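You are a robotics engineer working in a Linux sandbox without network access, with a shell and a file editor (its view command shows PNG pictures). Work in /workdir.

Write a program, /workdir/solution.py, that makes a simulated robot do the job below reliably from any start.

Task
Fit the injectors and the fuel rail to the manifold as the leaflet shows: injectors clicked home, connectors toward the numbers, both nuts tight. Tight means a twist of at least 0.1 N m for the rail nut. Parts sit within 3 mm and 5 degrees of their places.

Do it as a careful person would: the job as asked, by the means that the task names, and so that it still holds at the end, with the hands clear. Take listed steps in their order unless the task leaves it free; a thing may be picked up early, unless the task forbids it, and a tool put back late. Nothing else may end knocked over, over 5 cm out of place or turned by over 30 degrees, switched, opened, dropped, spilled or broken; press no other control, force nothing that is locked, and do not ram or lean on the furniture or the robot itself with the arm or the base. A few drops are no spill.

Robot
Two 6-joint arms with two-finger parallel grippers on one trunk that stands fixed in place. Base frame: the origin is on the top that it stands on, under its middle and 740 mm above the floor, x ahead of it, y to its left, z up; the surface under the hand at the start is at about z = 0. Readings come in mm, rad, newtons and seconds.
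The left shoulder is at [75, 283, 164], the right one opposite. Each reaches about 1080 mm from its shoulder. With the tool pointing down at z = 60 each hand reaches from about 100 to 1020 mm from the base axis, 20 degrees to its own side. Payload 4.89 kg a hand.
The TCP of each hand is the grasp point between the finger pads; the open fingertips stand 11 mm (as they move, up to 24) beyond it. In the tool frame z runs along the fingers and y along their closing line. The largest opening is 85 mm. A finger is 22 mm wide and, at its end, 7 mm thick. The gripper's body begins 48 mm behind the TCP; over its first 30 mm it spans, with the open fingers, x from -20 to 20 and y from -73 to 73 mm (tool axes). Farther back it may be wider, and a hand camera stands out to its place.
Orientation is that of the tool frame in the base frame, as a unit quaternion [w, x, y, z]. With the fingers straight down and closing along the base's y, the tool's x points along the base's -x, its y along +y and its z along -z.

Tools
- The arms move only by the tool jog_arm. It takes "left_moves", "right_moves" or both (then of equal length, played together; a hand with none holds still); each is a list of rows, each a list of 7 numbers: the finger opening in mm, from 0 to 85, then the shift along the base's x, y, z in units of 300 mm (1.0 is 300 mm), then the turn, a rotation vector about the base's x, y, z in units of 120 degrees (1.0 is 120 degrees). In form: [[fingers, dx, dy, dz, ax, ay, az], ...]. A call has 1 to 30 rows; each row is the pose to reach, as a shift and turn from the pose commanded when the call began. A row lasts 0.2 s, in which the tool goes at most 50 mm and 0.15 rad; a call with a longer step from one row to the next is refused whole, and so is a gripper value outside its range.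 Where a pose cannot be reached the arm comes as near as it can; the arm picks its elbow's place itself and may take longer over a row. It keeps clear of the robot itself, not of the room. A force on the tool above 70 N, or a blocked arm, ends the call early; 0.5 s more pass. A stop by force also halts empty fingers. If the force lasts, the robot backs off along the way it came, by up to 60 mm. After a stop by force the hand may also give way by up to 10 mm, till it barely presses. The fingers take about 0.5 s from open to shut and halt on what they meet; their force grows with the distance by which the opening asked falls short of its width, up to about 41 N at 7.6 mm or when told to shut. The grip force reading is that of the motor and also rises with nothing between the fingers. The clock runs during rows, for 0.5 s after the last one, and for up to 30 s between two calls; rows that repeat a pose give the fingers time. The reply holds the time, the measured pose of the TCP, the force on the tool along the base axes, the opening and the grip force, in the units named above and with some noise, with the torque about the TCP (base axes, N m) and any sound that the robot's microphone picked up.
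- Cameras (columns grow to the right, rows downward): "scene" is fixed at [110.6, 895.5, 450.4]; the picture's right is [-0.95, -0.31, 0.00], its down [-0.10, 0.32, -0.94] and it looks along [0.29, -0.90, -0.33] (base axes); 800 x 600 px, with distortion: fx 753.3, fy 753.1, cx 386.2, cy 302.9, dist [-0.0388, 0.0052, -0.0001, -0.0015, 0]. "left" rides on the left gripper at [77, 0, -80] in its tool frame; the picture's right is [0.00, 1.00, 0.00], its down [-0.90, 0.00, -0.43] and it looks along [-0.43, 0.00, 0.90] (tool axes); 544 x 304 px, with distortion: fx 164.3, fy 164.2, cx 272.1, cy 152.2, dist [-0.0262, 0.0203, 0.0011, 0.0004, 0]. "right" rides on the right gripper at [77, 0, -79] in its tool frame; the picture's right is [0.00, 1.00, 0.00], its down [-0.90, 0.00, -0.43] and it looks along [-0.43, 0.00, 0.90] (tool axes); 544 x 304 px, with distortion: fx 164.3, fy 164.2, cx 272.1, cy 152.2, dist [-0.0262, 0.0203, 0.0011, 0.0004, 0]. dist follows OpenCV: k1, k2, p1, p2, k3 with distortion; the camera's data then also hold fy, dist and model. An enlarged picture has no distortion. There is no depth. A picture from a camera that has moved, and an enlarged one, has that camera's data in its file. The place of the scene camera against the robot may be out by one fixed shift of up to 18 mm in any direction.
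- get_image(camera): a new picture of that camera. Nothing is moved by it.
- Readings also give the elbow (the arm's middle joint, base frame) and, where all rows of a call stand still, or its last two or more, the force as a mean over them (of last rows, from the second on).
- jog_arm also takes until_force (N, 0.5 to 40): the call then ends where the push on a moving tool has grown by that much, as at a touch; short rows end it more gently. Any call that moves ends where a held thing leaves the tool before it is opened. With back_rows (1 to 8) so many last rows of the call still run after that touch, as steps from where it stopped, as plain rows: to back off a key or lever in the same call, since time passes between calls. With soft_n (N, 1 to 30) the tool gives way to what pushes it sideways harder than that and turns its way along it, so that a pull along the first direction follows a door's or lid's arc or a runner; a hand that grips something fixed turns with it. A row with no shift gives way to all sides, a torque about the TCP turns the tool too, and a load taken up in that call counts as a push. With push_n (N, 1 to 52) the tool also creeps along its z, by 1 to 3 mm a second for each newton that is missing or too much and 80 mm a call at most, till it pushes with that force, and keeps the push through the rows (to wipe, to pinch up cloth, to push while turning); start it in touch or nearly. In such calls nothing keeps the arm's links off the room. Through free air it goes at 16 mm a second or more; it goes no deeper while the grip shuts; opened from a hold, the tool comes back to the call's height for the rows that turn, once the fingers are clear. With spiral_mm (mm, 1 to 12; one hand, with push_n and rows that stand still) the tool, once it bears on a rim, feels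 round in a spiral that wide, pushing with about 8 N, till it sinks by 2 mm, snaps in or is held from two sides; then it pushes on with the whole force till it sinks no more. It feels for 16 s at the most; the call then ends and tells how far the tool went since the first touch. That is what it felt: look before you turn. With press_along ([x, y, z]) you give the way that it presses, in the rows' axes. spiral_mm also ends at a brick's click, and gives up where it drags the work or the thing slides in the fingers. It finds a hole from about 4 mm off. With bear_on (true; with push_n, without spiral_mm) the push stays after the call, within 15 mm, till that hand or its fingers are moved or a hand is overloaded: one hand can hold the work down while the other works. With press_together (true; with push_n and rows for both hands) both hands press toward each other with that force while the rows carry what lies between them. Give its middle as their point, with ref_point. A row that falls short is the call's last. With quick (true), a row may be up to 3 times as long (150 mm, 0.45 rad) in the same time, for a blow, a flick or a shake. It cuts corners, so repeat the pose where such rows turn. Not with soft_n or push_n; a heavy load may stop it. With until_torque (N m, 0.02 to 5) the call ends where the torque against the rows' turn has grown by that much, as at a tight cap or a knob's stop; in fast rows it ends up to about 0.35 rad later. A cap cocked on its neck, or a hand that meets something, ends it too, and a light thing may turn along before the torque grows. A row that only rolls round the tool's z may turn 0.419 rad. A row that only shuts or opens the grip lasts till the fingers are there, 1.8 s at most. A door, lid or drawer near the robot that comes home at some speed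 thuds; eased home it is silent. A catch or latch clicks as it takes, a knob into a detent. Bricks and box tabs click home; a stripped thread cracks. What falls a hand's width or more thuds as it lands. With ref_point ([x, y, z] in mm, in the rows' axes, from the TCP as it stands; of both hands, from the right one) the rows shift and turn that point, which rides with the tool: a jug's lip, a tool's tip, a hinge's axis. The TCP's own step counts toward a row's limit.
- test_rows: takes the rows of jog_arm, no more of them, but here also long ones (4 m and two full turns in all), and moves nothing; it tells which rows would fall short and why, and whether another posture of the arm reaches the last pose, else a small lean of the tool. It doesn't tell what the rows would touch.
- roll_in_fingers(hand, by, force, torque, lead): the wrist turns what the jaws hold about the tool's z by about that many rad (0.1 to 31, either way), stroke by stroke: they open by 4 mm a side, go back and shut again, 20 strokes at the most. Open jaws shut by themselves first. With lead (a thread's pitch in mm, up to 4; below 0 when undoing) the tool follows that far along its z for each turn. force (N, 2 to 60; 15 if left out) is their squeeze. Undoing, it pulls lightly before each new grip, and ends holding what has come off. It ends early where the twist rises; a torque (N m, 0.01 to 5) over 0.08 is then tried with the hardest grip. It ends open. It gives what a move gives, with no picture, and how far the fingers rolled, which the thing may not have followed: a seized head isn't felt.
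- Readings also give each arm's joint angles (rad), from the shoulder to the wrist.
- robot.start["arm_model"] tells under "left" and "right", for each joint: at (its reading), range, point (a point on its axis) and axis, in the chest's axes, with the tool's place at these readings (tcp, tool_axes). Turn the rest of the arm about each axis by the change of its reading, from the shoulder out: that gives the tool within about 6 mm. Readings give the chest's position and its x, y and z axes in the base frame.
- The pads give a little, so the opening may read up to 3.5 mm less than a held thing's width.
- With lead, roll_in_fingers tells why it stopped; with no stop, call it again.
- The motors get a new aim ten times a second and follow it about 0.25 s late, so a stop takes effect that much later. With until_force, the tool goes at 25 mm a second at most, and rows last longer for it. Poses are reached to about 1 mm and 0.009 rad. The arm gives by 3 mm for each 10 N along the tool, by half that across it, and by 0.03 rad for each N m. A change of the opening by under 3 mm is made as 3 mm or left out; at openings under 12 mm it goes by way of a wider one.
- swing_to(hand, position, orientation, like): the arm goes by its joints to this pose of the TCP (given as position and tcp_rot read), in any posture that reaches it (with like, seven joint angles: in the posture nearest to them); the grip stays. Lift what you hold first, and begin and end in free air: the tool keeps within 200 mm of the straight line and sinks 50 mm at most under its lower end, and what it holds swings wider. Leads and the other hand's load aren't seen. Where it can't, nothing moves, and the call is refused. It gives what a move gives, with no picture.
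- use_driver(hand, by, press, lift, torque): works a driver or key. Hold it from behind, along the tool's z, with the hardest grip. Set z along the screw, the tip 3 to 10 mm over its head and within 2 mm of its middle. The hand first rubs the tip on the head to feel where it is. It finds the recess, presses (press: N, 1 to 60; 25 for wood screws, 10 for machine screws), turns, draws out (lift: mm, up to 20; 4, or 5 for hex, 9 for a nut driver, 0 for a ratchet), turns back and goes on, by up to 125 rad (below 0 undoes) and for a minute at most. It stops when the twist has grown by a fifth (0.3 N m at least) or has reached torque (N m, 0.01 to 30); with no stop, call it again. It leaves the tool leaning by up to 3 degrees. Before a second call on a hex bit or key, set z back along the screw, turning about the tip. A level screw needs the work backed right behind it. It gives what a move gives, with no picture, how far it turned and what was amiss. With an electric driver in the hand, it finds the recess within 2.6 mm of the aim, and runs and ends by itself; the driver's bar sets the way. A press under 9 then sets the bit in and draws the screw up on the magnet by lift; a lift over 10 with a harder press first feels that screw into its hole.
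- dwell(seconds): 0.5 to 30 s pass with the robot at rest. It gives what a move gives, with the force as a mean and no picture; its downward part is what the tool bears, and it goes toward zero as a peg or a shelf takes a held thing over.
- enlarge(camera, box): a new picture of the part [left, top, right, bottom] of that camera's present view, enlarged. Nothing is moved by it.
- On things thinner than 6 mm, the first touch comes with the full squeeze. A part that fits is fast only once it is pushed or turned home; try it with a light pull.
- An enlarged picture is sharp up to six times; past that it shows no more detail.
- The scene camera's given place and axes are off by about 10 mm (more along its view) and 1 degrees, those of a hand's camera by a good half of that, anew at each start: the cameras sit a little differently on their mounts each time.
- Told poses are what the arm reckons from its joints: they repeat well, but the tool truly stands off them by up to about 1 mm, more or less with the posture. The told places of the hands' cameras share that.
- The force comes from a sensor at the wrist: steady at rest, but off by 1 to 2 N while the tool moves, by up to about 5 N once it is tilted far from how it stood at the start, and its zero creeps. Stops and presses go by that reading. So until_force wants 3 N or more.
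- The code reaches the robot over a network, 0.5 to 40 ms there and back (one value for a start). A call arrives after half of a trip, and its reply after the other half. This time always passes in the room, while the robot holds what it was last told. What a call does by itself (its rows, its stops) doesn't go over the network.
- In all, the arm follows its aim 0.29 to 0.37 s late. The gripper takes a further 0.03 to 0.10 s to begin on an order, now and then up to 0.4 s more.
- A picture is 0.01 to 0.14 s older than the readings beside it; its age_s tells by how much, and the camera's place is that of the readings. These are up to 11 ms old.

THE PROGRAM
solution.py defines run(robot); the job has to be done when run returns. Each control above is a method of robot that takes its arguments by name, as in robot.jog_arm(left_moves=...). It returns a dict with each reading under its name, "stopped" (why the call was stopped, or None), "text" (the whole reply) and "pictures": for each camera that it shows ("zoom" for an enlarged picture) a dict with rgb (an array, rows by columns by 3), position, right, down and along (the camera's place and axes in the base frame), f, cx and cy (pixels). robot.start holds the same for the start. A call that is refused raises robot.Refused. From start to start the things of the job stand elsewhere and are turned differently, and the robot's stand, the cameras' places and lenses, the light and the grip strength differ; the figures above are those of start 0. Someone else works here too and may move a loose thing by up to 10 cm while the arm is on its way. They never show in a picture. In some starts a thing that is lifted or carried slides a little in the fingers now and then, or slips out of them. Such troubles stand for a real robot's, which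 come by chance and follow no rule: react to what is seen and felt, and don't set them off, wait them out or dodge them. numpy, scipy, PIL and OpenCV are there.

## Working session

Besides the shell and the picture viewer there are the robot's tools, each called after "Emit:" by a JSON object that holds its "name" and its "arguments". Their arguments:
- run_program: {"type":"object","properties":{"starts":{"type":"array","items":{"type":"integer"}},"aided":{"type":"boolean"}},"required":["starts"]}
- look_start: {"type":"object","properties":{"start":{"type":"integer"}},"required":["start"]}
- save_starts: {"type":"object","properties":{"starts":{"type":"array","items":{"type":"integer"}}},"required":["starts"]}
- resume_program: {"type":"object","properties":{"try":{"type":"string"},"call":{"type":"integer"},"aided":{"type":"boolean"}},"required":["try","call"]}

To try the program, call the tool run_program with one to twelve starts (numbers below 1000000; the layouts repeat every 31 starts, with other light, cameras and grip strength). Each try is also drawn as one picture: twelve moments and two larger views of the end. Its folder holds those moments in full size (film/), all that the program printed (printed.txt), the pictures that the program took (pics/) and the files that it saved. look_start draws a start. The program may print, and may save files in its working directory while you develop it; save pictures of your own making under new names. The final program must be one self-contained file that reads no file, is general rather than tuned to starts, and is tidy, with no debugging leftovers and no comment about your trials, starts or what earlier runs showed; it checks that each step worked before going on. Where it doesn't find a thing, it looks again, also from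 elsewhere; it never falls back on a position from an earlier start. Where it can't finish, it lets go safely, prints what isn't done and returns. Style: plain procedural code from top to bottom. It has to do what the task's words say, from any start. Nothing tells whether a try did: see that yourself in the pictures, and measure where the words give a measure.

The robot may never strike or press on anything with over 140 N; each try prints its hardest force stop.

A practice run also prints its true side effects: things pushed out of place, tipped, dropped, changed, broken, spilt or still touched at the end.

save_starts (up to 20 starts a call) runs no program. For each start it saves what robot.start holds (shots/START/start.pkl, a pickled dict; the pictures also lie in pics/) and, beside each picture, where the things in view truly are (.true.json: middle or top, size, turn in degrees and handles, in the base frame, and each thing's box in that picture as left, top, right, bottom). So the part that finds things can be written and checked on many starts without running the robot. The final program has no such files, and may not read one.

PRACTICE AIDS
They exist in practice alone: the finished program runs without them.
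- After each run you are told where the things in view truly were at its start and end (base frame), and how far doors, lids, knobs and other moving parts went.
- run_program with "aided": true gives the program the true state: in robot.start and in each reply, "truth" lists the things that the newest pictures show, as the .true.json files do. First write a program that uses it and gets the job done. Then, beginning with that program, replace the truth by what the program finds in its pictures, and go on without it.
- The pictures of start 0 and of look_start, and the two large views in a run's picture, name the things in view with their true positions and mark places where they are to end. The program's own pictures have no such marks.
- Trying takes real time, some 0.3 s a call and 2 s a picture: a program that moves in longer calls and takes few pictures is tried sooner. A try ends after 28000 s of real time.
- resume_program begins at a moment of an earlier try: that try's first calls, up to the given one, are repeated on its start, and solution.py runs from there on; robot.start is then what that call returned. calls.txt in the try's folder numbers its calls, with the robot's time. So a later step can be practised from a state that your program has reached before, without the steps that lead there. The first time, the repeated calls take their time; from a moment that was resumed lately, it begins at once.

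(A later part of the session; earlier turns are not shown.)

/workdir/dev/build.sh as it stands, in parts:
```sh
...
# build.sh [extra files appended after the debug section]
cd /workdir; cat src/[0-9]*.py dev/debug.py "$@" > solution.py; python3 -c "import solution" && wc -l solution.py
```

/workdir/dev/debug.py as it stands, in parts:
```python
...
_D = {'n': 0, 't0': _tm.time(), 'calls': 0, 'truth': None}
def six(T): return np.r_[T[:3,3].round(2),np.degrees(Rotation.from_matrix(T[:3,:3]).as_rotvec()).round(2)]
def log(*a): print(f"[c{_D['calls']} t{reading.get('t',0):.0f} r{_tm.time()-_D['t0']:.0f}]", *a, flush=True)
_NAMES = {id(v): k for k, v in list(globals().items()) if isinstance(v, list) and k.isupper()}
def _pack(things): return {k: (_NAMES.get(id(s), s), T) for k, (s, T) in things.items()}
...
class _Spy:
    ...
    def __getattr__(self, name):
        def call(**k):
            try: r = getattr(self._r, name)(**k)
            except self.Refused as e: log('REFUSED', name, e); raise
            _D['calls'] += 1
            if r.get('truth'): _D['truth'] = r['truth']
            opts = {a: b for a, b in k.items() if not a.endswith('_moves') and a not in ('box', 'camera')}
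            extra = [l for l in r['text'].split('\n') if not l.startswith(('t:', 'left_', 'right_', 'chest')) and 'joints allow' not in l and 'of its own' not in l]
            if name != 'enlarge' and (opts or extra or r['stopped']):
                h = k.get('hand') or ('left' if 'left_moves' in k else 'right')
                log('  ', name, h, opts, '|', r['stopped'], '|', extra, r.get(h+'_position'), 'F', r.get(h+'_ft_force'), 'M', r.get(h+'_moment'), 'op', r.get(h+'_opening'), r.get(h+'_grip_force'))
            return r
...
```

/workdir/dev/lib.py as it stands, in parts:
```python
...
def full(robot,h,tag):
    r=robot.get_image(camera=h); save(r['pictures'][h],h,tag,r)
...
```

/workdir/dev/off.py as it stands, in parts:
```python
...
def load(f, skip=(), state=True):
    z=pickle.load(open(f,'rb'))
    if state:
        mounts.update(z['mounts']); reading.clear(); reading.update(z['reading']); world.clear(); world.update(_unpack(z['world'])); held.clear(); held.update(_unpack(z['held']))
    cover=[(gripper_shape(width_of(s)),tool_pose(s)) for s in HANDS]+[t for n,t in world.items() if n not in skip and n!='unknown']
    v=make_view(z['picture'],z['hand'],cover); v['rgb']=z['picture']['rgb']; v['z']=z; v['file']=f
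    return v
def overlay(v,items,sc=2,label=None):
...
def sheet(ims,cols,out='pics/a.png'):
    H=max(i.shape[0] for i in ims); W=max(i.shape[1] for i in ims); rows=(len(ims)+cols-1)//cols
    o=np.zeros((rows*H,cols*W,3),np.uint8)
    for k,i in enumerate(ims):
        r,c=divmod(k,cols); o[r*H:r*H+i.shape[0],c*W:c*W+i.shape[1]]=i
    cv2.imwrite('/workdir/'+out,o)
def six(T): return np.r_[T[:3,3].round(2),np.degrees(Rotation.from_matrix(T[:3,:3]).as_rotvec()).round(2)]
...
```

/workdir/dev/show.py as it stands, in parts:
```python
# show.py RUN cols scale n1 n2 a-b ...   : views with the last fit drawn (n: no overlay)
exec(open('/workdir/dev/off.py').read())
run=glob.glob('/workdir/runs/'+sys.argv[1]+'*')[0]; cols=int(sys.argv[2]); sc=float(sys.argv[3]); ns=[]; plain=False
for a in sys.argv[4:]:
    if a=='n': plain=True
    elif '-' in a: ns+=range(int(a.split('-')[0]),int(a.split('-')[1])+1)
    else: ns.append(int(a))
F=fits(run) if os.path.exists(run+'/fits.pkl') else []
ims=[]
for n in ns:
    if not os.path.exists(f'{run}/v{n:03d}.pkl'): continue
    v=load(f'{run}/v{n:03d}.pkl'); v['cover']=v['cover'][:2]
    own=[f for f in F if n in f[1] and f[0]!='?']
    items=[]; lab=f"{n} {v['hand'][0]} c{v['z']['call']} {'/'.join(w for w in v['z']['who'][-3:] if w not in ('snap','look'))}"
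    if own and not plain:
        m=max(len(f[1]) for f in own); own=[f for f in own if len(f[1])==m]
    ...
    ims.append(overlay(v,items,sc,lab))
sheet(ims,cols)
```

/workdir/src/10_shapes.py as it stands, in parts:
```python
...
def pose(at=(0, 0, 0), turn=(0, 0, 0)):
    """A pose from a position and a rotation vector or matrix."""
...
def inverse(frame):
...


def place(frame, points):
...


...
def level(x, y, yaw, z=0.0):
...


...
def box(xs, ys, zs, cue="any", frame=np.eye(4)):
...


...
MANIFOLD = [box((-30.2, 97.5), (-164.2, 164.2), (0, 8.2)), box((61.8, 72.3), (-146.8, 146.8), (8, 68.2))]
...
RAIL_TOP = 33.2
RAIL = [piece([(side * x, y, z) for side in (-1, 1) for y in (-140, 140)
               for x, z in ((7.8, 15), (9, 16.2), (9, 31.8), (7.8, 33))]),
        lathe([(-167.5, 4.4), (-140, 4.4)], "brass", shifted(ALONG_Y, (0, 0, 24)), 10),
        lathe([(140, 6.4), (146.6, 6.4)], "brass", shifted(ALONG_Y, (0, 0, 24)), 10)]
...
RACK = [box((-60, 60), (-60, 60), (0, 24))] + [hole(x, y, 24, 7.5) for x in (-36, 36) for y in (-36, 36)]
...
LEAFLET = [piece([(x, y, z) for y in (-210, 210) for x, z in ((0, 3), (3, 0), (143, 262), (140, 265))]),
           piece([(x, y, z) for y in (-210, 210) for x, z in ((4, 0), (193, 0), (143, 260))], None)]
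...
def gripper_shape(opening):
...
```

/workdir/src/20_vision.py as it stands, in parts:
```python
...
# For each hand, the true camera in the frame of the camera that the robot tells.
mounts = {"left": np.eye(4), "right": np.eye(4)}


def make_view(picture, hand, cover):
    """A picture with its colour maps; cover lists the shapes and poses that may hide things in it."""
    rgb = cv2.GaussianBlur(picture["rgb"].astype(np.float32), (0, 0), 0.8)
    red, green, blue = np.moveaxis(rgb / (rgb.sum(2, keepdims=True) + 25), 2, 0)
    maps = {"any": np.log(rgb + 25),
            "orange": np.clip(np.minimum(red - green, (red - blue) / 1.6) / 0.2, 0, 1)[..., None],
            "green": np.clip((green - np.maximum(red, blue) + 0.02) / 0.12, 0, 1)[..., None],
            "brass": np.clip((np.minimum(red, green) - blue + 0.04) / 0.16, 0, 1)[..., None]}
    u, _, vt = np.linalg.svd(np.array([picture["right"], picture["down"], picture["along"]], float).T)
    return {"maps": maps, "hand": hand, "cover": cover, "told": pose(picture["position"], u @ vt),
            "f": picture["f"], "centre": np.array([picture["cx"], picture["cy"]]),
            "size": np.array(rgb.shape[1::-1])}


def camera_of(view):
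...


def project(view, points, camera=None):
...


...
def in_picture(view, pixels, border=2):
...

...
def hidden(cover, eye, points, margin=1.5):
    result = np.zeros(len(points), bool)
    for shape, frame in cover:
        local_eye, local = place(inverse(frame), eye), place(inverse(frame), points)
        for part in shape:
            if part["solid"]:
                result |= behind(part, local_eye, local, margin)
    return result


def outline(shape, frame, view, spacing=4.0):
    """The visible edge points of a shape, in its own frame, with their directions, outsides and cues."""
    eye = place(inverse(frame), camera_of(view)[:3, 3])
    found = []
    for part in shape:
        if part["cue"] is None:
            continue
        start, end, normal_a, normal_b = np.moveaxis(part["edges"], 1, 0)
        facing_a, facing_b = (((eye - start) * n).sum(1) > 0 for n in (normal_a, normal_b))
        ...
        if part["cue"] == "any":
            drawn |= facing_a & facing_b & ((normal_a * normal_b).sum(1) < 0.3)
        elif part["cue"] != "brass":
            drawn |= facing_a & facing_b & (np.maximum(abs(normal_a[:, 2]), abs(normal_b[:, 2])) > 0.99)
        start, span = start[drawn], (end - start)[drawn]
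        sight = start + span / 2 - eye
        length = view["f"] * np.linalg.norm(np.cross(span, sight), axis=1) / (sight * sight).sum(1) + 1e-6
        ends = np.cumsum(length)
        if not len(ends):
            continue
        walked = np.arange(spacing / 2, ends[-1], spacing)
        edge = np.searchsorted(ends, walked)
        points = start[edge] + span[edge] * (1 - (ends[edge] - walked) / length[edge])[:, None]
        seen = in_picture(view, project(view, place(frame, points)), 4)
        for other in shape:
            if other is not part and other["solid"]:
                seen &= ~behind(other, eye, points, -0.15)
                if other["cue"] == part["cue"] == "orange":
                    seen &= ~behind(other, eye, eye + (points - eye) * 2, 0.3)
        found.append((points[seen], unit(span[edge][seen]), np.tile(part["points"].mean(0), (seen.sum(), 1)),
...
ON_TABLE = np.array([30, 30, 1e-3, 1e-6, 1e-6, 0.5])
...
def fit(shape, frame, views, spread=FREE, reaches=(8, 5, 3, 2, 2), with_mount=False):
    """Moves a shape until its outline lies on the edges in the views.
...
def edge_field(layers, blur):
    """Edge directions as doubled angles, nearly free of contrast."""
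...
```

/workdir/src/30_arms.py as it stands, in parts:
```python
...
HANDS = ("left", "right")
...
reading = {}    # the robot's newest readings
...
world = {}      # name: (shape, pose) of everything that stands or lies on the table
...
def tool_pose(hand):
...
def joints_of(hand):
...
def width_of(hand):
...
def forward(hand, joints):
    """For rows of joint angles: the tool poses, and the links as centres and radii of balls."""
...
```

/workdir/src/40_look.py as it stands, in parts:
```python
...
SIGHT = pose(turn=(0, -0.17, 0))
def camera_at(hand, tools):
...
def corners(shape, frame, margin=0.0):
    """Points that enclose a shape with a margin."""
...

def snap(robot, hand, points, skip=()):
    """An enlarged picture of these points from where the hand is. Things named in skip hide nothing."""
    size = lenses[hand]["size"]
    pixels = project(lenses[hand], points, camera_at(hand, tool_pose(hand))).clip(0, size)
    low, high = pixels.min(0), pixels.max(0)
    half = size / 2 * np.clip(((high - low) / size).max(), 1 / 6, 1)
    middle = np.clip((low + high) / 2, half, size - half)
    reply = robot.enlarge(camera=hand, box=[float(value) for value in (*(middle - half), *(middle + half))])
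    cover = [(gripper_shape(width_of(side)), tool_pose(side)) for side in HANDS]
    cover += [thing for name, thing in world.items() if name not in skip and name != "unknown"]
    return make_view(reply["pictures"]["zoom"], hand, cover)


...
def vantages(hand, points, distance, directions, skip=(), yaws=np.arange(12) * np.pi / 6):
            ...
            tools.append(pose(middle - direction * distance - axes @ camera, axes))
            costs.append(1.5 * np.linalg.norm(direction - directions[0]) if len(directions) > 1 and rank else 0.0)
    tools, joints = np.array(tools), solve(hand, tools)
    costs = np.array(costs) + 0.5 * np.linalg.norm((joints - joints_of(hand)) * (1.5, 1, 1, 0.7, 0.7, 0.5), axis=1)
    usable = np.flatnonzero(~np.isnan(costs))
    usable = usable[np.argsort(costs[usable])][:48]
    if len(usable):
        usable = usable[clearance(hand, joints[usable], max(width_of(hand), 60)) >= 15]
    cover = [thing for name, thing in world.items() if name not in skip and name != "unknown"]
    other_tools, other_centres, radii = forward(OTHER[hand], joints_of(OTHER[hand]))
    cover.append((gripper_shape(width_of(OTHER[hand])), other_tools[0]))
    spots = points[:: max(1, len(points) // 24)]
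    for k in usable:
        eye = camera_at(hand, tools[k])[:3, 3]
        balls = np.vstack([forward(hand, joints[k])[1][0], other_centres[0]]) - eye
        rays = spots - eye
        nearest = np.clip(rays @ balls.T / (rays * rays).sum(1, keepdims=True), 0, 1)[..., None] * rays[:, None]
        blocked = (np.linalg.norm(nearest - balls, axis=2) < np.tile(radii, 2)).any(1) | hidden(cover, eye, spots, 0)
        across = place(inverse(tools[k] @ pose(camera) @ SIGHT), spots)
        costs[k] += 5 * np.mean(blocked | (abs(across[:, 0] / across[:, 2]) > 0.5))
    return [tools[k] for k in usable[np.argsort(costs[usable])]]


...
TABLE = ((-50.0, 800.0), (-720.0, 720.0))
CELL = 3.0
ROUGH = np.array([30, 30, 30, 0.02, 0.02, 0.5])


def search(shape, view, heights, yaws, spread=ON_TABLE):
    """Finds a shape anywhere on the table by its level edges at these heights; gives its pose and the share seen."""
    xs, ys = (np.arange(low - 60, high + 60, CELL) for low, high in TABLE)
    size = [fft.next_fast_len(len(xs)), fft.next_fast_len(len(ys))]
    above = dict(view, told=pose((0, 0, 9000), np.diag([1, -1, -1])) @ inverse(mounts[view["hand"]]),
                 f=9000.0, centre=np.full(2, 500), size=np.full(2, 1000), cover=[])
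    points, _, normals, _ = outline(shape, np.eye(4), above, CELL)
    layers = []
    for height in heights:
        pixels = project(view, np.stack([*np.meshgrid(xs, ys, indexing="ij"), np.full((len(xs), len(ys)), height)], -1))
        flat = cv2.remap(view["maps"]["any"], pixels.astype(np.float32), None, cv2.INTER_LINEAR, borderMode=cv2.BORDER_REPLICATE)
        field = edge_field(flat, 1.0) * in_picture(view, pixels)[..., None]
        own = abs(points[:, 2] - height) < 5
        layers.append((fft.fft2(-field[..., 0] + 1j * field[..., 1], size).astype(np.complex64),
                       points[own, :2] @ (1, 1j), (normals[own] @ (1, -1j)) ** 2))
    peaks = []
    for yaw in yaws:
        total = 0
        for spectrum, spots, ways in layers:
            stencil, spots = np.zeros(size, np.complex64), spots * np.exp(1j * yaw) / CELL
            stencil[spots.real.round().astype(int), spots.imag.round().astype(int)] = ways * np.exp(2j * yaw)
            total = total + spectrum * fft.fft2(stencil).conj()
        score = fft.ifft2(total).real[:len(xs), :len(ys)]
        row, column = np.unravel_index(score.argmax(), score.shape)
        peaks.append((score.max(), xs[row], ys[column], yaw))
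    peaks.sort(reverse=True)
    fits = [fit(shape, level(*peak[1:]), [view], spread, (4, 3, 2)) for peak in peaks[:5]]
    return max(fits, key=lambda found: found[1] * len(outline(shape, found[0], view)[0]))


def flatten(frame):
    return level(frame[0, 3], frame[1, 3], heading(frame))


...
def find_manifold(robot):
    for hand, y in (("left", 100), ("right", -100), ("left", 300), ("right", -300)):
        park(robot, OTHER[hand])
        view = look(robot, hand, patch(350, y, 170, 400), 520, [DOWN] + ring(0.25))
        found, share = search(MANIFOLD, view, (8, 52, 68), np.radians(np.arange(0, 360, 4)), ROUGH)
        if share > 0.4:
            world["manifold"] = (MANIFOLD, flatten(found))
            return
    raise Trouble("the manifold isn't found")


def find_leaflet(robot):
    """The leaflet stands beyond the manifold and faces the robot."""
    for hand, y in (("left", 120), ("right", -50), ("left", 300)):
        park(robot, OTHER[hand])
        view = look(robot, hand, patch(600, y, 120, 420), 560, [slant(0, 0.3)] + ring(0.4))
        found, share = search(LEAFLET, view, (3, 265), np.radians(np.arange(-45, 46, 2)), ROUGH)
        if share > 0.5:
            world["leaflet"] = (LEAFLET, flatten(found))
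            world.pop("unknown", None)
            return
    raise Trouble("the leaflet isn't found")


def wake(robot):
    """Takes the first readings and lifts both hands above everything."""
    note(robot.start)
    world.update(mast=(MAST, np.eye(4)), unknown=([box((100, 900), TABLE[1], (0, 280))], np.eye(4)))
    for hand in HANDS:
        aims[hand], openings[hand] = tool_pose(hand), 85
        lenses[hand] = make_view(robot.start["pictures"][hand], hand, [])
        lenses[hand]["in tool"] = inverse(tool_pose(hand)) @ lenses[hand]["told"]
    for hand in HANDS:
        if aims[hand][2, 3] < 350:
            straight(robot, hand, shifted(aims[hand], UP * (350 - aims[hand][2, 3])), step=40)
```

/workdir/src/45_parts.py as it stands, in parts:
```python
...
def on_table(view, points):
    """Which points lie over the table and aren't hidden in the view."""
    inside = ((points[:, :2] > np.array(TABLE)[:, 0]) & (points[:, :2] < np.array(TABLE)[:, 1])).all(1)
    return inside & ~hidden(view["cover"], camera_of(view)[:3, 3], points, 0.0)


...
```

Emit:
{"name": "run_program", "arguments": {"starts": [1,2,3,4,5,6], "aided": true}}

```text
start 1: the program ran to its end; ended at 98 s after 52 calls; force stops 0; side effects: none; picture: runs/007_start1/film.png
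truly, at the start (base frame, mm): fuel rail middle [404.0, -295.0, 17.0], turned 62.0 degrees; orange injector middle [224.0, 73.0, 9.0], turned -49.0 degrees; orange injector middle [318.0, -42.0, 17.0], turned -104.0 degrees; orange injector middle [317.0, 419.0, 9.0], turned 67.0 degrees; orange injector middle [179.0, 214.0, 9.0], turned 53.0 degrees; rail nut middle [200.0, -79.0, 7.0], turned -75.0 degrees; rail nut middle [248.0, -98.0, 7.0], turned -66.0 degrees; fuel rail leaflet middle [637.0, 123.0, 133.0], turned -98.0 degrees
truly, at the end (base frame, mm): fuel rail middle [404.0, -295.0, 17.0], turned 62.0 degrees; orange injector middle [224.0, 73.0, 9.0], turned -49.0 degrees; orange injector middle [318.0, -42.0, 17.0], turned -104.0 degrees; orange injector middle [317.0, 419.0, 9.0], turned 67.0 degrees; orange injector middle [179.0, 214.0, 9.0], turned 53.0 degrees; rail nut middle [200.0, -79.0, 7.0], turned -75.0 degrees; rail nut middle [248.0, -98.0, 7.0], turned -66.0 degrees; fuel rail leaflet middle [637.0, 123.0, 133.0], turned -98.0 degrees
[c4 t5 r5] manifold [338.89  33.38   0.     0.     0.     0.23]
[c6 t8 r7] leaflet [544.31 137.9    0.     0.     0.    -7.45]
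[c19 t31 r27] right [ 2.41 -3.4  -7.34  0.1  -0.1  -0.42] [335.59  30.44   0.     0.     0.    -0.11]
[c32 t55 r48] left [-1.59 -2.31  2.25  0.21 -0.18  0.24] [335.85  30.67   0.     0.     0.    -0.09]
[c52 t98 r82] mast [0. 0. 0. 0. 0. 0.]
[c52 t98 r82] manifold [335.85  30.67   0.     0.     0.    -0.09]
[c52 t98 r82] leaflet [544.31 137.9    0.     0.     0.    -7.45]
[c52 t98 r82] rail [ 416.58 -312.38    0.      0.      0.    152.32]
[c52 t98 r82] loose nut 0 [ 488.13 -172.1     0.      0.      0.      0.  ]
[c52 t98 r82] rack [374.36 -71.75   0.     0.     0.     0.31]
[c52 t98 r82] loose injector 1 [174.66 208.16  10.83  80.    49.84  38.94]
[c52 t98 r82] loose injector 2 [321.07 -33.82  11.27  66.67 -76.02 -85.45]
[c52 t98 r82] loose injector 3 [220.47  79.23  11.07  86.68 -29.86 -42.6 ]
[c52 t98 r82] loose injector 4 [314.11 412.13  11.73  76.77  51.79  42.03]
[c52 t98 r82] loose nut 5 [181.   209.08   0.     0.     0.     0.  ]
[c52 t98 r82] loose nut 6 [217.25  70.06   0.     0.     0.     0.  ]
[c52 t98 r82] loose nut 7 [199.7  -77.05   0.     0.     0.     0.  ]
[c52 t98 r82] loose nut 8 [247.77 -95.66   0.     0.     0.     0.  ]
[c52 t98 r82] loose nut 9 [319.83 412.85   0.     0.     0.     0.  ]

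start 2: the program ran to its end; ended at 104 s after 52 calls; force stops 0; side effects: none; picture: runs/007_start2/film.png
truly, at the start (base frame, mm): fuel rail middle [299.0, -195.0, 17.0], turned 31.0 degrees; orange injector middle [426.0, 516.0, 9.0], turned -60.0 degrees; orange injector middle [416.0, 396.0, 9.0], turned -56.0 degrees; orange injector middle [176.0, 196.0, 9.0], turned -109.0 degrees; orange injector middle [437.0, 132.0, 9.0], turned -170.0 degrees; rail nut middle [387.0, -51.0, 7.0], turned 148.0 degrees; rail nut middle [205.0, 67.0, 7.0], turned 38.0 degrees; fuel rail leaflet middle [603.0, 148.0, 133.0], turned -87.0 degrees
truly, at the end (base frame, mm): fuel rail middle [299.0, -195.0, 17.0], turned 31.0 degrees; orange injector middle [426.0, 516.0, 9.0], turned -60.0 degrees; orange injector middle [416.0, 396.0, 9.0], turned -56.0 degrees; orange injector middle [176.0, 196.0, 9.0], turned -109.0 degrees; orange injector middle [437.0, 132.0, 9.0], turned -170.0 degrees; rail nut middle [387.0, -51.0, 7.0], turned 148.0 degrees; rail nut middle [205.0, 67.0, 7.0], turned 38.0 degrees; fuel rail leaflet middle [603.0, 148.0, 133.0], turned -87.0 degrees
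F [-0.4, -1.8, -1.9] M [0.1, 0.11, -0.08] op 60.5 0.1
[c36 t65 r58]    jog_arm left {} | None | ['head pan, tilt: [0.066, 1.124]'] [410.8, -280.4, 342.0] F [1.0, -1.2, -0.8] M [0.14, 0.14, -0.04] op 60.5 0.1
[c37 t70 r59]    jog_arm left {} | None | ['head pan, tilt: [0.066, 1.124]'] [428.1, -290.2, 367.4] F [2.0, -1.3, -0.9] M [0.15, 0.25, -0.05] op 60.5 0.0
[c39 t72 r62]    jog_arm left {} | None | ['head pan, tilt: [0.066, 1.124]'] [427.4, -63.3, 378.2] F [0.8, -0.6, -0.2] M [0.09, 0.1, 0.01] op 60.5 0.1
[c41 t75 r65]    jog_arm left {} | None | ['head pan, tilt: [0.066, 1.124]'] [127.9, -123.1, 377.9] F [0.9, 0.0, -0.2] M [0.02, 0.12, 0.01] op 60.5 0.1
[c43 t78 r69]    jog_arm left {} | None | ['head pan, tilt: [0.066, 1.124]'] [498.5, 385.9, 443.3] F [-1.0, 0.0, -0.2] M [-0.01, -0.14, 0.0] op 60.5 0.0
[c44 t83 r72]    jog_arm left {} | None | ['head pan, tilt: [0.066, 1.124]'] [215.5, 721.1, 481.0] F [0.5, -0.2, -0.1] M [0.03, 0.06, 0.02] op 60.5 0.0
[c45 t88 r76]    jog_arm right {} | None | ['head pan, tilt: [0.066, 1.124]'] [245.8, 48.6, 379.8] F [-0.8, 0.3, -0.3] M [-0.06, -0.12, -0.03] op 59.8 0.1
[c47 t93 r79]    jog_arm right {} | None | ['head pan, tilt: [0.066, 1.124]'] [466.4, 144.1, 393.2] F [-1.3, 0.1, -0.7] M [0.0, -0.19, -0.06] op 59.8 0.0
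[c49 t98 r81]    jog_arm right {} | None | ['head pan, tilt: [0.066, 1.124]'] [435.7, 328.3, 367.3] F [-0.4, -0.5, 0.3] M [0.01, -0.08, -0.05] op 59.8 0.0
[c51 t100 r85]    jog_arm right {} | None | ['head pan, tilt: [0.066, 1.124]'] [335.9, 306.6, 324.7] F [-1.5, 0.5, -0.2] M [-0.09, -0.16, -0.04] op 59.8 0.1
[c52 t104 r86] mast [0. 0. 0. 0. 0. 0.]
[c52 t104 r86] manifold [286.4  130.94   0.     0.     0.    -0.31]
[c52 t104 r86] leaflet [510.53 151.42   0.     0.     0.     2.26]
[c52 t104 r86] loose nut 0 [ 431.09 -131.73    0.      0.      0.      0.  ]
[c52 t104 r86] loose nut 1 [389.17 -49.02   0.     0.     0.     0.  ]
[c52 t104 r86] rail [516.53 157.83   0.     0.     0.     2.67]
[c52 t104 r86] loose injector 2 [ 446.    137.5    10.39   20.78 -124.41 -123.43]
[c52 t104 r86] loose injector 3 [180.84 204.36  11.17  66.04 -78.19 -85.77]
[c52 t104 r86] loose nut 4 [206.25  67.42   0.     0.     0.     0.  ]
[c52 t104 r86] loose nut 5 [ 176.33 -296.13    0.      0.      0.      0.  ]
[c52 t104 r86] rack [286.09 419.65   0.     0.     0.    89.85]
[c52 t104 r86] loose injector 6 [423.93 520.93  11.22  84.68 -42.42 -50.45]
[c52 t104 r86] loose injector 7 [415.37 401.99  10.84  84.5  -40.82 -50.78]

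start 3: the program ran to its end; ended at 100 s after 51 calls; force stops 0; side effects: none; picture: runs/007_start3/film.png
truly, at the start (base frame, mm): fuel rail middle [326.0, -313.0, 17.0], turned -145.0 degrees; orange injector middle [331.0, 30.0, 17.0], turned -100.0 degrees; orange injector middle [499.0, 168.0, 9.0], turned -88.0 degrees; orange injector middle [219.0, 157.0, 9.0], turned 96.0 degrees; orange injector middle [199.0, 351.0, 9.0], turned -70.0 degrees; rail nut middle [477.0, -70.0, 7.0], turned 18.0 degrees; rail nut middle [247.0, -113.0, 7.0], turned -114.0 degrees; fuel rail leaflet middle [655.0, 120.0, 133.0], turned -90.0 degrees
truly, at the end (base frame, mm): fuel rail middle [326.0, -313.0, 17.0], turned -145.0 degrees; orange injector middle [331.0, 30.0, 17.0], turned -100.0 degrees; orange injector middle [499.0, 168.0, 9.0], turned -88.0 degrees; orange injector middle [219.0, 157.0, 9.0], turned 96.0 degrees; orange injector middle [199.0, 351.0, 9.0], turned -70.0 degrees; rail nut middle [477.0, -70.0, 7.0], turned 18.0 degrees; rail nut middle [247.0, -113.0, 7.0], turned -114.0 degrees; fuel rail leaflet middle [655.0, 120.0, 133.0], turned -90.0 degrees
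[c3 t6 r5] manifold [333.47  18.62   0.     0.     0.     0.52]
[c5 t8 r7] leaflet [561.25 107.87   0.     0.     0.     0.46]
[c18 t31 r27] right [-1.2  -3.33 -3.65 -0.72  0.46  0.09] [336.15  29.51   0.     0.     0.     0.13]
[c31 t55 r46] left [  6.34   5.95 -15.47  -0.17   0.39   0.62] [336.19  29.86   0.     0.     0.     0.01]
[c51 t100 r84] mast [0. 0. 0. 0. 0. 0.]
[c51 t100 r84] manifold [336.19  29.86   0.     0.     0.     0.01]
[c51 t100 r84] leaflet [561.25 107.87   0.     0.     0.     0.46]
[c51 t100 r84] loose nut 0 [ 189.64 -387.05    0.      0.      0.      0.  ]
[c51 t100 r84] loose nut 1 [ 248.79 -114.16    0.      0.      0.      0.  ]
[c51 t100 r84] loose nut 2 [476.58 -72.4    0.     0.     0.     0.  ]
[c51 t100 r84] loose nut 3 [ 439.52 -207.56    0.      0.      0.      0.  ]
[c51 t100 r84] loose injector 4 [500.08 173.92  10.99  76.46 -65.56 -71.78]
[c51 t100 r84] loose injector 5 [330.16  36.33  11.06  66.54 -78.9  -85.78]
[c51 t100 r84] loose injector 6 [220.07 148.86  11.08  62.64  74.42  66.18]
[c51 t100 r84] loose injector 7 [322.31  16.8   11.62 -89.7  -18.16  27.86]
[c51 t100 r84] rack [334.38 320.17   0.     0.     0.     0.36]
[c51 t100 r84] loose injector 8 [196.13 359.25  10.48  82.35 -42.92 -54.53]
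[c51 t100 r84] loose nut 9 [226.46 157.37   0.     0.     0.     0.  ]
[c51 t100 r84] rail [566.53 178.06   0.     0.     0.     0.17]
[c51 t100 r84] loose injector 10 [237.47 150.53  10.87 -73.   -64.95  74.45]

start 4: the program ran to its end; ended at 96 s after 50 calls; force stops 0; side effects: none; picture: runs/007_start4/film.png
truly, at the start (base frame, mm): fuel rail middle [437.0, -241.0, 17.0], turned -102.0 degrees; orange injector middle [455.0, 196.0, 10.0], turned 3.0 degrees; orange injector middle [276.0, 416.0, 9.0], turned -1.0 degrees; orange injector middle [230.0, 119.0, 9.0], turned -3.0 degrees; rail nut middle [307.0, -250.0, 7.0], turned -100.0 degrees; rail nut middle [218.0, 2.0, 7.0], turned 123.0 degrees; fuel rail leaflet middle [630.0, 27.0, 133.0], turned -93.0 degrees
truly, at the end (base frame, mm): fuel rail middle [437.0, -241.0, 17.0], turned -102.0 degrees; orange injector middle [84.0, 298.0, 9.0], turned 64.0 degrees; orange injector middle [455.0, 196.0, 10.0], turned 3.0 degrees; orange injector middle [276.0, 416.0, 9.0], turned -1.0 degrees; orange injector middle [230.0, 119.0, 9.0], turned -3.0 degrees; rail nut middle [307.0, -250.0, 7.0], turned -100.0 degrees; rail nut middle [218.0, 2.0, 7.0], turned 123.0 degrees; fuel rail leaflet middle [630.0, 27.0, 133.0], turned -93.0 degrees
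[c4 t6 r5] manifold [338.11  39.82   0.     0.     0.    -0.43]
[c6 t9 r8] leaflet [537.12  41.67   0.     0.     0.    -3.23]
[c19 t32 r27] right [ 0.41 -3.33 -2.11 -0.21  0.28 -0.16] [336.32  29.85   0.     0.     0.    -0.09]
[c32 t56 r48] left [-3.61  0.51  0.08  0.35 -0.39 -0.82] [336.04  30.28   0.     0.     0.     0.18]
[c50 t96 r81] mast [0. 0. 0. 0. 0. 0.]
[c50 t96 r81] manifold [336.04  30.28   0.     0.     0.     0.18]
[c50 t96 r81] leaflet [537.12  41.67   0.     0.     0.    -3.23]
[c50 t96 r81] loose nut 0 [ 307.44 -249.7     0.      0.      0.      0.  ]
[c50 t96 r81] loose nut 1 [ 391.46 -382.8     0.      0.      0.      0.  ]
[c50 t96 r81] rail [ 421.53 -225.42    0.      0.      0.    -12.  ]
[c50 t96 r81] loose injector 2 [449.7  201.11  11.53  87.12 -20.37 -31.36]
[c50 t96 r81] loose nut 3 [449.68 -87.48   0.     0.     0.     0.  ]
[c50 t96 r81] loose injector 4 [221.55 120.47  10.92  89.24   6.54  -6.45]
[c50 t96 r81] rack [334.16 319.55   0.     0.     0.    90.43]
[c50 t96 r81] loose injector 5 [270.08 417.48  10.84  88.62   5.73  -4.67]
[c50 t96 r81] loose nut 6 [227.23 112.18   0.     0.     0.     0.  ]
[c50 t96 r81] loose nut 7 [219.6    2.74   0.     0.     0.     0.  ]
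[c50 t96 r81] loose injector 8 [ 82.1  289.19  11.55  70.79  59.36  51.41]

start 5: the program ran to its end; ended at 96 s after 51 calls; force stops 0; side effects: none; picture: runs/007_start5/film.png
truly, at the start (base frame, mm): fuel rail middle [247.0, -213.0, 17.0], turned 106.0 degrees; orange injector middle [300.0, 34.0, 14.0], turned 179.0 degrees; orange injector middle [225.0, 96.0, 9.0], turned 41.0 degrees; orange injector middle [203.0, 198.0, 9.0], turned -152.0 degrees; rail nut middle [528.0, -41.0, 7.0], turned 170.0 degrees; rail nut middle [241.0, -13.0, 7.0], turned 31.0 degrees; fuel rail leaflet middle [553.0, 208.0, 133.0], turned -91.0 degrees
truly, at the end (base frame, mm): fuel rail middle [247.0, -213.0, 17.0], turned 106.0 degrees; orange injector middle [300.0, 34.0, 14.0], turned 179.0 degrees; orange injector middle [225.0, 96.0, 9.0], turned 41.0 degrees; orange injector middle [203.0, 198.0, 9.0], turned -152.0 degrees; orange injector middle [114.0, 249.0, 9.0], turned 1.0 degrees; rail nut middle [241.0, -13.0, 7.0], turned 31.0 degrees; fuel rail leaflet middle [553.0, 208.0, 133.0], turned -91.0 degrees
[c3 t5 r5] manifold [322.52  29.76   0.     0.     0.    -0.08]
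[c5 t8 r7] leaflet [454.36 205.46   0.     0.     0.    -1.11]
[c18 t30 r27] right [-2.81 -1.32 -0.88 -0.1  -0.1  -0.26] [335.07  30.39   0.     0.     0.    -0.25]
[c31 t54 r45] left [ 1.95  5.07 -1.51 -0.89 -0.18  0.2 ] [335.19  30.51   0.     0.     0.    -0.34]
[c51 t96 r78] mast [0. 0. 0. 0. 0. 0.]
[c51 t96 r78] manifold [335.19  30.51   0.     0.     0.    -0.34]
[c51 t96 r78] leaflet [454.36 205.46   0.     0.     0.    -1.11]
[c51 t96 r78] rail [ 267.17 -218.73    0.     -0.     -0.   -163.75]
[c51 t96 r78] loose nut 0 [221.36 -62.35   0.     0.     0.     0.  ]
[c51 t96 r78] loose nut 1 [528.11 -45.64   0.     0.     0.     0.  ]
[c51 t96 r78] rack [336.21 320.33   0.     0.     0.    89.42]
[c51 t96 r78] loose injector 2 [297.75  35.58  11.4   68.61 -69.52  68.53]
[c51 t96 r78] loose nut 3 [296.89  33.43   0.     0.     0.     0.  ]
[c51 t96 r78] loose injector 4 [ 211.35  202.97    9.85   33.68 -109.31 -116.14]
[c51 t96 r78] loose injector 5 [219.59  91.07  11.29  83.49  39.18  28.17]
[c51 t96 r78] loose injector 6 [107.91 252.47  10.48  89.91   6.18  -5.24]
[c51 t96 r78] loose nut 7 [199.21 207.38   0.     0.     0.     0.  ]
[c51 t96 r78] loose nut 8 [225.13  90.7    0.     0.     0.     0.  ]
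[c51 t96 r78] loose nut 9 [239.66 -11.23   0.     0.     0.     0.  ]

start 6: the program crashed; ended at 2 s after 2 calls; force stops 0; side effects: none; picture: runs/007_start6/film.png
truly, at the start (base frame, mm): fuel rail middle [374.0, -423.0, 17.0], turned -83.0 degrees; orange injector middle [57.0, 274.0, 9.0], turned 126.0 degrees; orange injector middle [388.0, -125.0, 9.0], turned -48.0 degrees; orange injector middle [243.0, 298.0, 9.0], turned -103.0 degrees; orange injector middle [286.0, 364.0, 9.0], turned 26.0 degrees; rail nut middle [166.0, -376.0, 7.0], turned -107.0 degrees; rail nut middle [204.0, -334.0, 7.0], turned -168.0 degrees
truly, at the end (base frame, mm): fuel rail middle [374.0, -423.0, 17.0], turned -83.0 degrees; orange injector middle [57.0, 274.0, 9.0], turned 126.0 degrees; orange injector middle [388.0, -125.0, 9.0], turned -48.0 degrees; orange injector middle [243.0, 298.0, 9.0], turned -103.0 degrees; orange injector middle [286.0, 364.0, 9.0], turned 26.0 degrees; rail nut middle [166.0, -376.0, 7.0], turned -107.0 degrees; rail nut middle [204.0, -334.0, 7.0], turned -168.0 degrees
Traceback (most recent call last):
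  File "solution.py", line 996, in run
    wake(robot); find_manifold(robot); log('manifold',six(world['manifold'][1]))
                 ~~~~~~~~~~~~~^^^^^^^
  File "solution.py", line 827, in find_manifold
    park(robot, OTHER[hand])
    ~~~~^^^^^^^^^^^^^^^^^^^^
  File "solution.py", line 662, in park
    travel(robot, hand, forward(hand, joints)[0][0])
    ~~~~~~^^^^^^^^^^^^^^^^^^^^^^^^^^^^^^^^^^^^^^^^^^
  File "solution.py", line 637, in travel
    raise Trouble(f"no clear way for the {hand} arm")
<run_path>.Trouble: no clear way for the right arm
```

```bash
cd /workdir && python3 - <<'EOF'
p='dev/debug.py'; s=open(p).read()
s=s.replace('''def log(*a): print(f"[c{_D['calls']} t{reading.get('t',0):.0f} r{_tm.time()-_D['t0']:.0f}]", *a, flush=True)''','''def log(*a):
    with open('log.txt', 'a') as f: print(f"[c{_D['calls']} t{reading.get('t',0):.0f} r{_tm.time()-_D['t0']:.0f}]", *a, file=f)''')
s=s.replace("('t:', 'left_', 'right_', 'chest')","('t:', 'left_', 'right_', 'chest', 'head pan')")
open(p,'w').write(s)
EOF
python3 dev/show.py 007_start3 3 1.1 17-24 n; cp pics/a.png pics/b.png; python3 dev/show.py 007_start2 3 1.1 17-24 n
python3 - <<'EOF'
exec(open('/workdir/dev/off.py').read())
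v=load('/workdir/runs/007_start6/v002.pkl'); print({k:v for k,v in reading.items() if 'position' in k or 'joint' in k})
print(open('/workdir/runs/007_start6/calls.txt').read()[:600])
EOF
```

```text
{'left_position': [451.6, 474.6, 316.1], 'left_joint angles': [-0.483, -0.284, 0.0, 1.892, 1.606, 1.571, -0.483], 'right_position': [342.2, -739.8, 326.5], 'right_joint angles': [-1.168, -0.206, 0.0, 1.806, 1.6, 1.571, -1.168], 'chest position': [-0.0, 0.1, 163.9]}
1 0.9 s jog_arm
2 1.8 s jog_arm
```

View /workdir/pics/b.png

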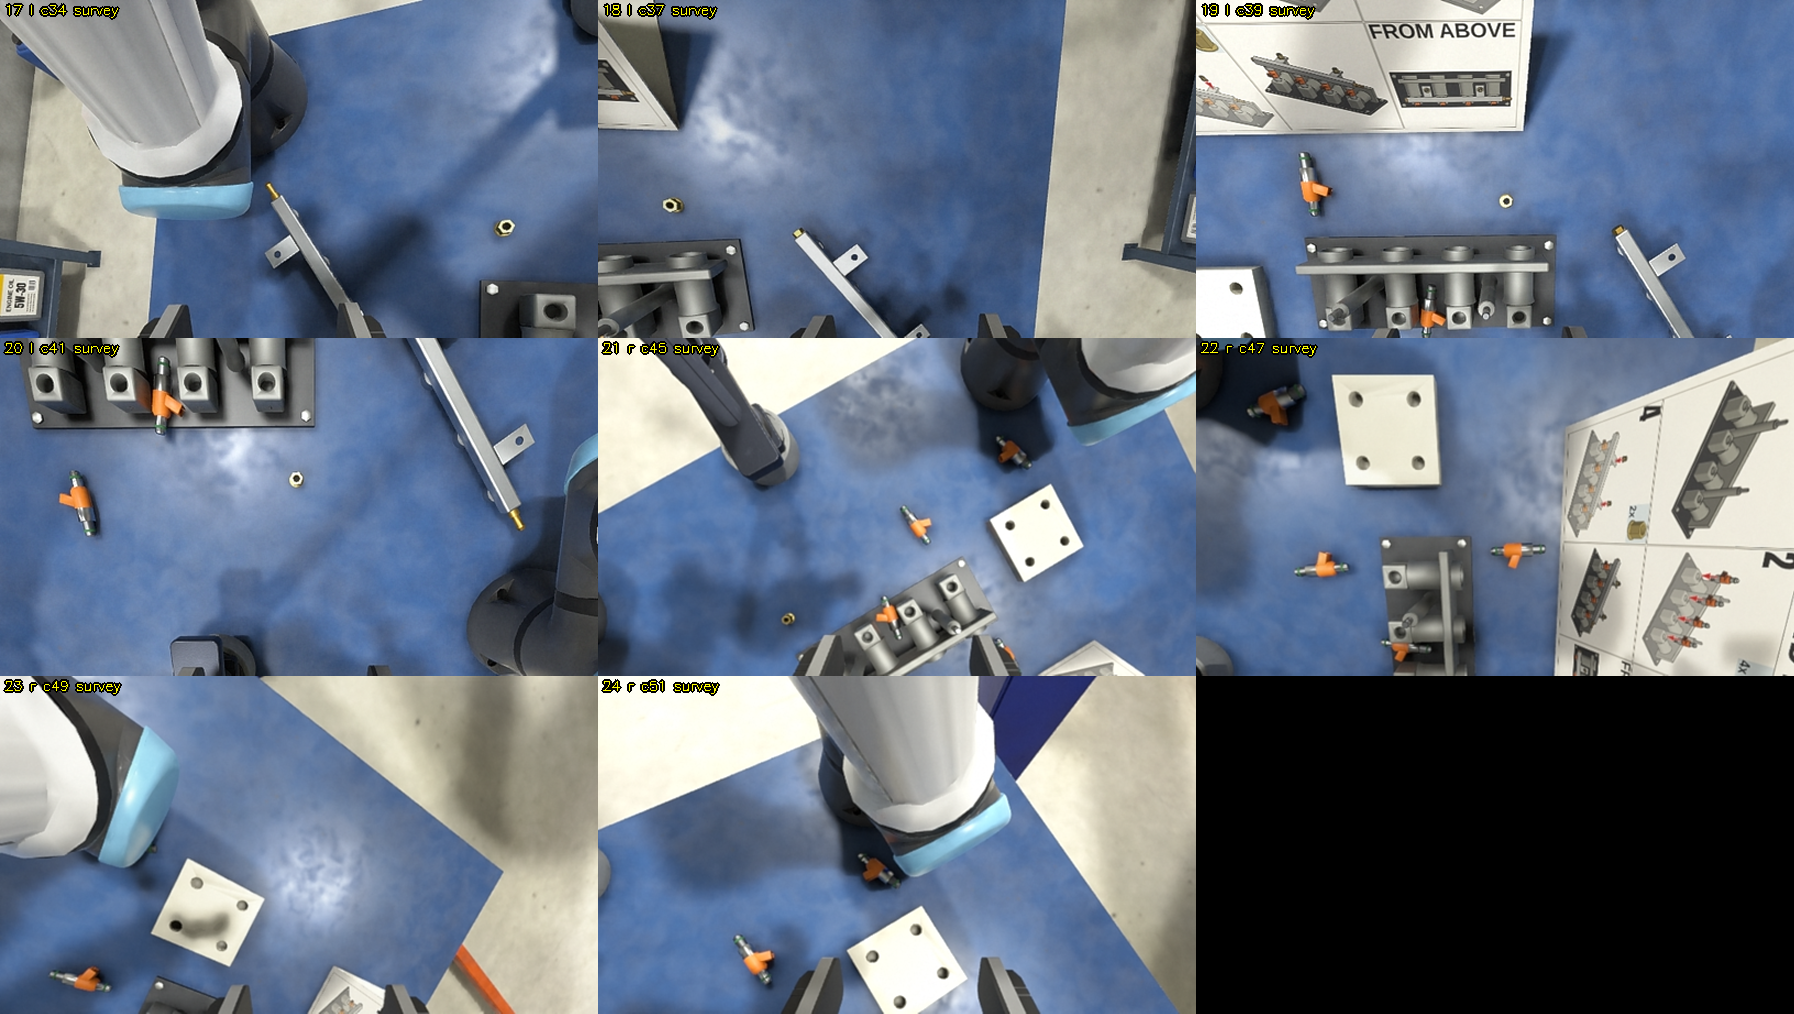

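```bash
cd /workdir && python3 - <<'EOF'
p='src/20_vision.py'; s=open(p).read()
s=s.replace('''    """A picture with its colour maps; cover lists the shapes and poses that may hide things in it."""''','''    """A picture with its colour maps; cover is what may hide things in it, as for hidden()."""''')
s=s.replace('''    maps = {"any": np.log(rgb + 25),
            "orange": np.clip(np.minimum(red - green, (red - blue) / 1.6) / 0.2, 0, 1)[..., None],
''','''    orange = np.clip(np.minimum(red - green, (red - blue) / 1.6) / 0.2, 0, 1)
    maps = {"any": np.log(rgb + 25), "orange": orange[..., None],
''')
s=s.replace('''    result = np.zeros(len(points), bool)
    for shape, frame in cover:
''','''    """Which points a cover hides from the eye. A cover is a list of shapes with poses, and balls with radii."""
    things, balls, radii = cover
    rays, balls = points - eye, balls - eye
    nearest = np.clip(rays @ balls.T / (rays * rays).sum(1, keepdims=True), 0, 1)[..., None] * rays[:, None]
    result = (np.linalg.norm(nearest - balls, axis=2) < radii).any(1)
    for shape, frame in things:
''')
s=s.replace('''mounts = {"left": np.eye(4), "right": np.eye(4)}
''','''mounts = {"left": np.eye(4), "right": np.eye(4)}
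NO_COVER = ([], np.zeros((0, 3)), np.zeros(0))
''')
s=s.replace('''def outline(shape''','''def visible(view, points):
    seen = in_picture(view, project(view, points))
    seen[seen] = ~hidden(view["cover"], camera_of(view)[:3, 3], points[seen], 0.0)
    return seen


def outline(shape''')
s=s.replace('''        if not len(ends):
            continue
        walked = np.arange(spacing / 2, ends[-1], spacing)
''','''        walked = np.arange(spacing / 2, min(length.sum(), 4000), spacing)
''')
open(p,'w').write(s)

p='src/40_look.py'; s=open(p).read()
s=s.replace('''    cover = [(gripper_shape(width_of(side)), tool_pose(side)) for side in HANDS]
    cover += [thing for name, thing in world.items() if name not in skip and name != "unknown"]
    return make_view(reply["pictures"]["zoom"], hand, cover)
''','''    return make_view(reply["pictures"]["zoom"], hand, cover_of(skip))
''')
s=s.replace('''def snap(robot''','''def cover_of(skip, **postures):
    """Both arms, in these postures or as they stand, and all things but those named in skip."""
    things, balls = [thing for name, thing in world.items() if name not in skip and name != "unknown"], []
    for hand in HANDS:
        tools, centres, radii = forward(hand, postures.get(hand, joints_of(hand)))
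        things.append((gripper_shape(width_of(hand)), tools[0] if hand in postures else tool_pose(hand)))
        balls.append(centres[0])
    return things, np.vstack(balls), np.tile(radii, 2)


def snap(robot''')
a=s.index('    cover = [thing for name, thing in world.items() if name not in skip and name != "unknown"]\n    other_tools'); b=s.index('    return [tools[k] for k in usable[np.argsort')
s=s[:a]+'''    spots = points[:: max(1, len(points) // 24)]
    for k in usable:
        blocked = hidden(cover_of(skip, **{hand: joints[k]}), camera_at(hand, tools[k])[:3, 3], spots, 0.0)
        across = place(inverse(tools[k] @ pose(camera) @ SIGHT), spots)
        costs[k] += 5 * np.mean(blocked | (abs(across[:, 0] / across[:, 2]) > 0.5))
'''+s[b:]
a=s.index('def search('); b=s.index('def flatten')
s=s[:a]+'''def plan_view(views, height):
    """The edges of the views, merged into one map of the table at this height."""
    grid = np.stack([*np.meshgrid(*GRID, indexing="ij"), np.full((len(GRID[0]), len(GRID[1])), height)], -1)
    total, count = 0, 0
    for view in views:
        pixels, coarse = project(view, grid).astype(np.float32), grid[::4, ::4]
        seen = visible(view, coarse.reshape(-1, 3)).reshape(coarse.shape[:2]).astype(np.float32)
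        seen = cv2.resize(seen, grid.shape[1::-1]) * in_picture(view, pixels)
        field = edge_field(cv2.remap(view["maps"]["any"], pixels, None, cv2.INTER_LINEAR, borderMode=cv2.BORDER_REPLICATE), 1.0)
        total, count = total + (1j * field[..., 1] - field[..., 0]) * seen, count + seen
    return total / np.maximum(count, 1)


def search(shape, views, heights, yaws, spread=ON_TABLE):
    """Finds a shape anywhere on the table by its level edges at these heights; gives its pose and the share seen."""
    size = [fft.next_fast_len(len(axis)) for axis in GRID]
    above = dict(views[0], told=pose((0, 0, 9000), np.diag([1, -1, -1])) @ inverse(mounts[views[0]["hand"]]),
                 f=9000.0, centre=np.full(2, 500), size=np.full(2, 1000), cover=NO_COVER)
    points, _, normals, _ = outline(shape, np.eye(4), above, CELL)
    layers = []
    for height in heights:
        own = abs(points[:, 2] - height) < 5
        layers.append((fft.fft2(plan_view(views, height), size).astype(np.complex64),
                       points[own, :2] @ (1, 1j), (normals[own] @ (1, -1j)) ** 2))
    peaks = []
    for yaw in yaws:
        total = 0
        for spectrum, spots, ways in layers:
            stencil, spots = np.zeros(size, np.complex64), spots * np.exp(1j * yaw) / CELL
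            stencil[spots.real.round().astype(int), spots.imag.round().astype(int)] = ways * np.exp(2j * yaw)
            total = total + spectrum * fft.fft2(stencil).conj()
        score = fft.ifft2(total).real[:len(GRID[0]), :len(GRID[1])]
        row, column = np.unravel_index(score.argmax(), score.shape)
        peaks.append((score.max(), GRID[0][row], GRID[1][column], yaw))
    fits = []
    for _, x, y, yaw in sorted(peaks, reverse=True)[:5]:
        showing = [view for view in views if visible(view, corners(shape, level(x, y, yaw), 3)).any()]
        if showing:
            frame, share = fit(shape, level(x, y, yaw), showing, spread, (4, 3, 2))
            fits.append((share * sum(len(outline(shape, frame, view)[0]) for view in showing), share, frame))
    _, share, frame = max(fits, key=lambda found: found[0], default=(0, 0.0, np.eye(4)))
    return flatten(frame), share


'''+s[b:]
s=s.replace('CELL = 3.0\n','CELL = 3.0\nGRID = [np.arange(low - 60, high + 60, CELL) for low, high in TABLE]\n')
s=s.replace('search(MANIFOLD, view,','search(MANIFOLD, [view],').replace('search(LEAFLET, view,','search(LEAFLET, [view],').replace('(MANIFOLD, flatten(found))','(MANIFOLD, found)').replace('(LEAFLET, flatten(found))','(LEAFLET, found)')
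s=s.replace('box((100, 900), TABLE[1], (0, 280))','box((300, 900), TABLE[1], (0, 280))').replace('hand, [])','hand, NO_COVER)')
open(p,'w').write(s)

p='src/45_parts.py'; s=open(p).read()
s=s.replace('''    return inside & ~hidden(view["cover"], camera_of(view)[:3, 3], points, 0.0)''','''    return inside & visible(view, points)''')
open(p,'w').write(s)

p='dev/off.py'; s=open(p).read()
s=s.replace('''    cover=[(gripper_shape(width_of(s)),tool_pose(s)) for s in HANDS]+[t for n,t in world.items() if n not in skip and n!='unknown']
''','''    if skip=='all': skip=list(world)
    if skip=='loose': skip=[n for n in world if n.startswith('loose') or n in('rail','rack')]
    cover=cover_of(skip)
''')
open(p,'w').write(s)
p='dev/show.py'; s=open(p).read()
s=s.replace('''v=load(f'{run}/v{n:03d}.pkl'); v['cover']=v['cover'][:2]''','''v=load(f'{run}/v{n:03d}.pkl','all')''')
open(p,'w').write(s)
EOF
cat > dev/t4.py <<'EOF'
exec(open('/workdir/dev/off.py').read())
import time
for st in (1,2,3,4,5):
    V=[load(f'runs/007_start{st}/v{n:03d}.pkl','loose') for n in range(17,25)]
    tr={t['name']:t for v in V for t in v['z']['truth']} if 0 else None
    for shape,h,turn in ((RAIL,RAIL_TOP,360),(RACK,24,90)):
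        t=time.time(); T,s=search(shape,V,(h,),np.radians(np.arange(0,turn,3))); print(st,'  ',six(T),round(s,2),round(time.time()-t,2))
    V=[load(f'runs/007_start{st}/v{n:03d}.pkl',[k for k in world if k!='manifold']) for n in range(17,25)]
    T,s=search(LEAFLET,V,(3,265),np.radians(np.arange(-45, 46, 2))); print('   leaflet',six(T),round(s,2),place(T,(96.5,0,0)))
    T,s=fit(LEAFLET,T,V,ON_TABLE); print('   leaflet',six(T),round(s,2),place(T,(96.5,0,0)))
    if st==3: sheet([overlay(v,[(LEAFLET,T)],1.2) for v in V if len(outline(LEAFLET,T,v)[0])>10],2)
EOF
python3 dev/t4.py
```

```text
1    [ 416.25 -312.19    0.      0.      0.    152.38] 0.89 1.27
1    [334.23 320.76   0.     0.     0.    89.88] 0.82 1.05
   leaflet [304.25 -44.85   0.     0.     0.     0.49] 0.24 [400.75 -44.03   0.  ]
   leaflet [303.86 -44.03   0.     0.    -0.    -0.  ] 0.27 [400.36 -44.03   0.  ]
2    [ 300.5  -215.98    0.      0.      0.    120.62] 0.81 1.31
2    [284.77 420.94   0.     0.     0.    89.85] 0.89 0.95
   leaflet [508.07 136.58   0.     0.     0.     1.7 ] 0.58 [604.53 139.44   0.  ]
   leaflet [508.76 136.48  -0.     0.    -0.     2.67] 0.61 [605.16 140.97  -0.  ]
3    [ 324.22 -291.88    0.      0.      0.    -54.88] 0.86 1.15
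3    [335.8  319.14   0.     0.     0.     0.12] 0.89 1.07
   leaflet [303.58  76.5    0.     0.     0.     0.54] 0.26 [400.08  77.42   0.  ]
   leaflet [304.22  77.54   0.    -0.    -0.     0.02] 0.33 [400.72  77.58   0.  ]
4    [ 421.25 -225.22    0.      0.      0.    -12.21] 0.78 1.39
4    [334.79 319.94   0.     0.     0.     0.2 ] 0.84 1.11
   leaflet [304.28 -23.99   0.     0.     0.     0.46] 0.29 [400.78 -23.21   0.  ]
   leaflet [304.2  -27.05  -0.     0.     0.     0.36] 0.3 [400.7  -26.45  -0.  ]
5    [ 267.29 -218.64    0.     -0.     -0.   -164.04] 0.79 1.35
5    [333.3  320.47   0.     0.     0.    -0.28] 0.83 1.08
   leaflet [466.86 217.46   0.     0.     0.    -0.82] 0.43 [563.35 216.08   0.  ]
   leaflet [466.76 211.16   0.     0.    -0.    -0.84] 0.48 [563.25 209.75   0.  ]
```

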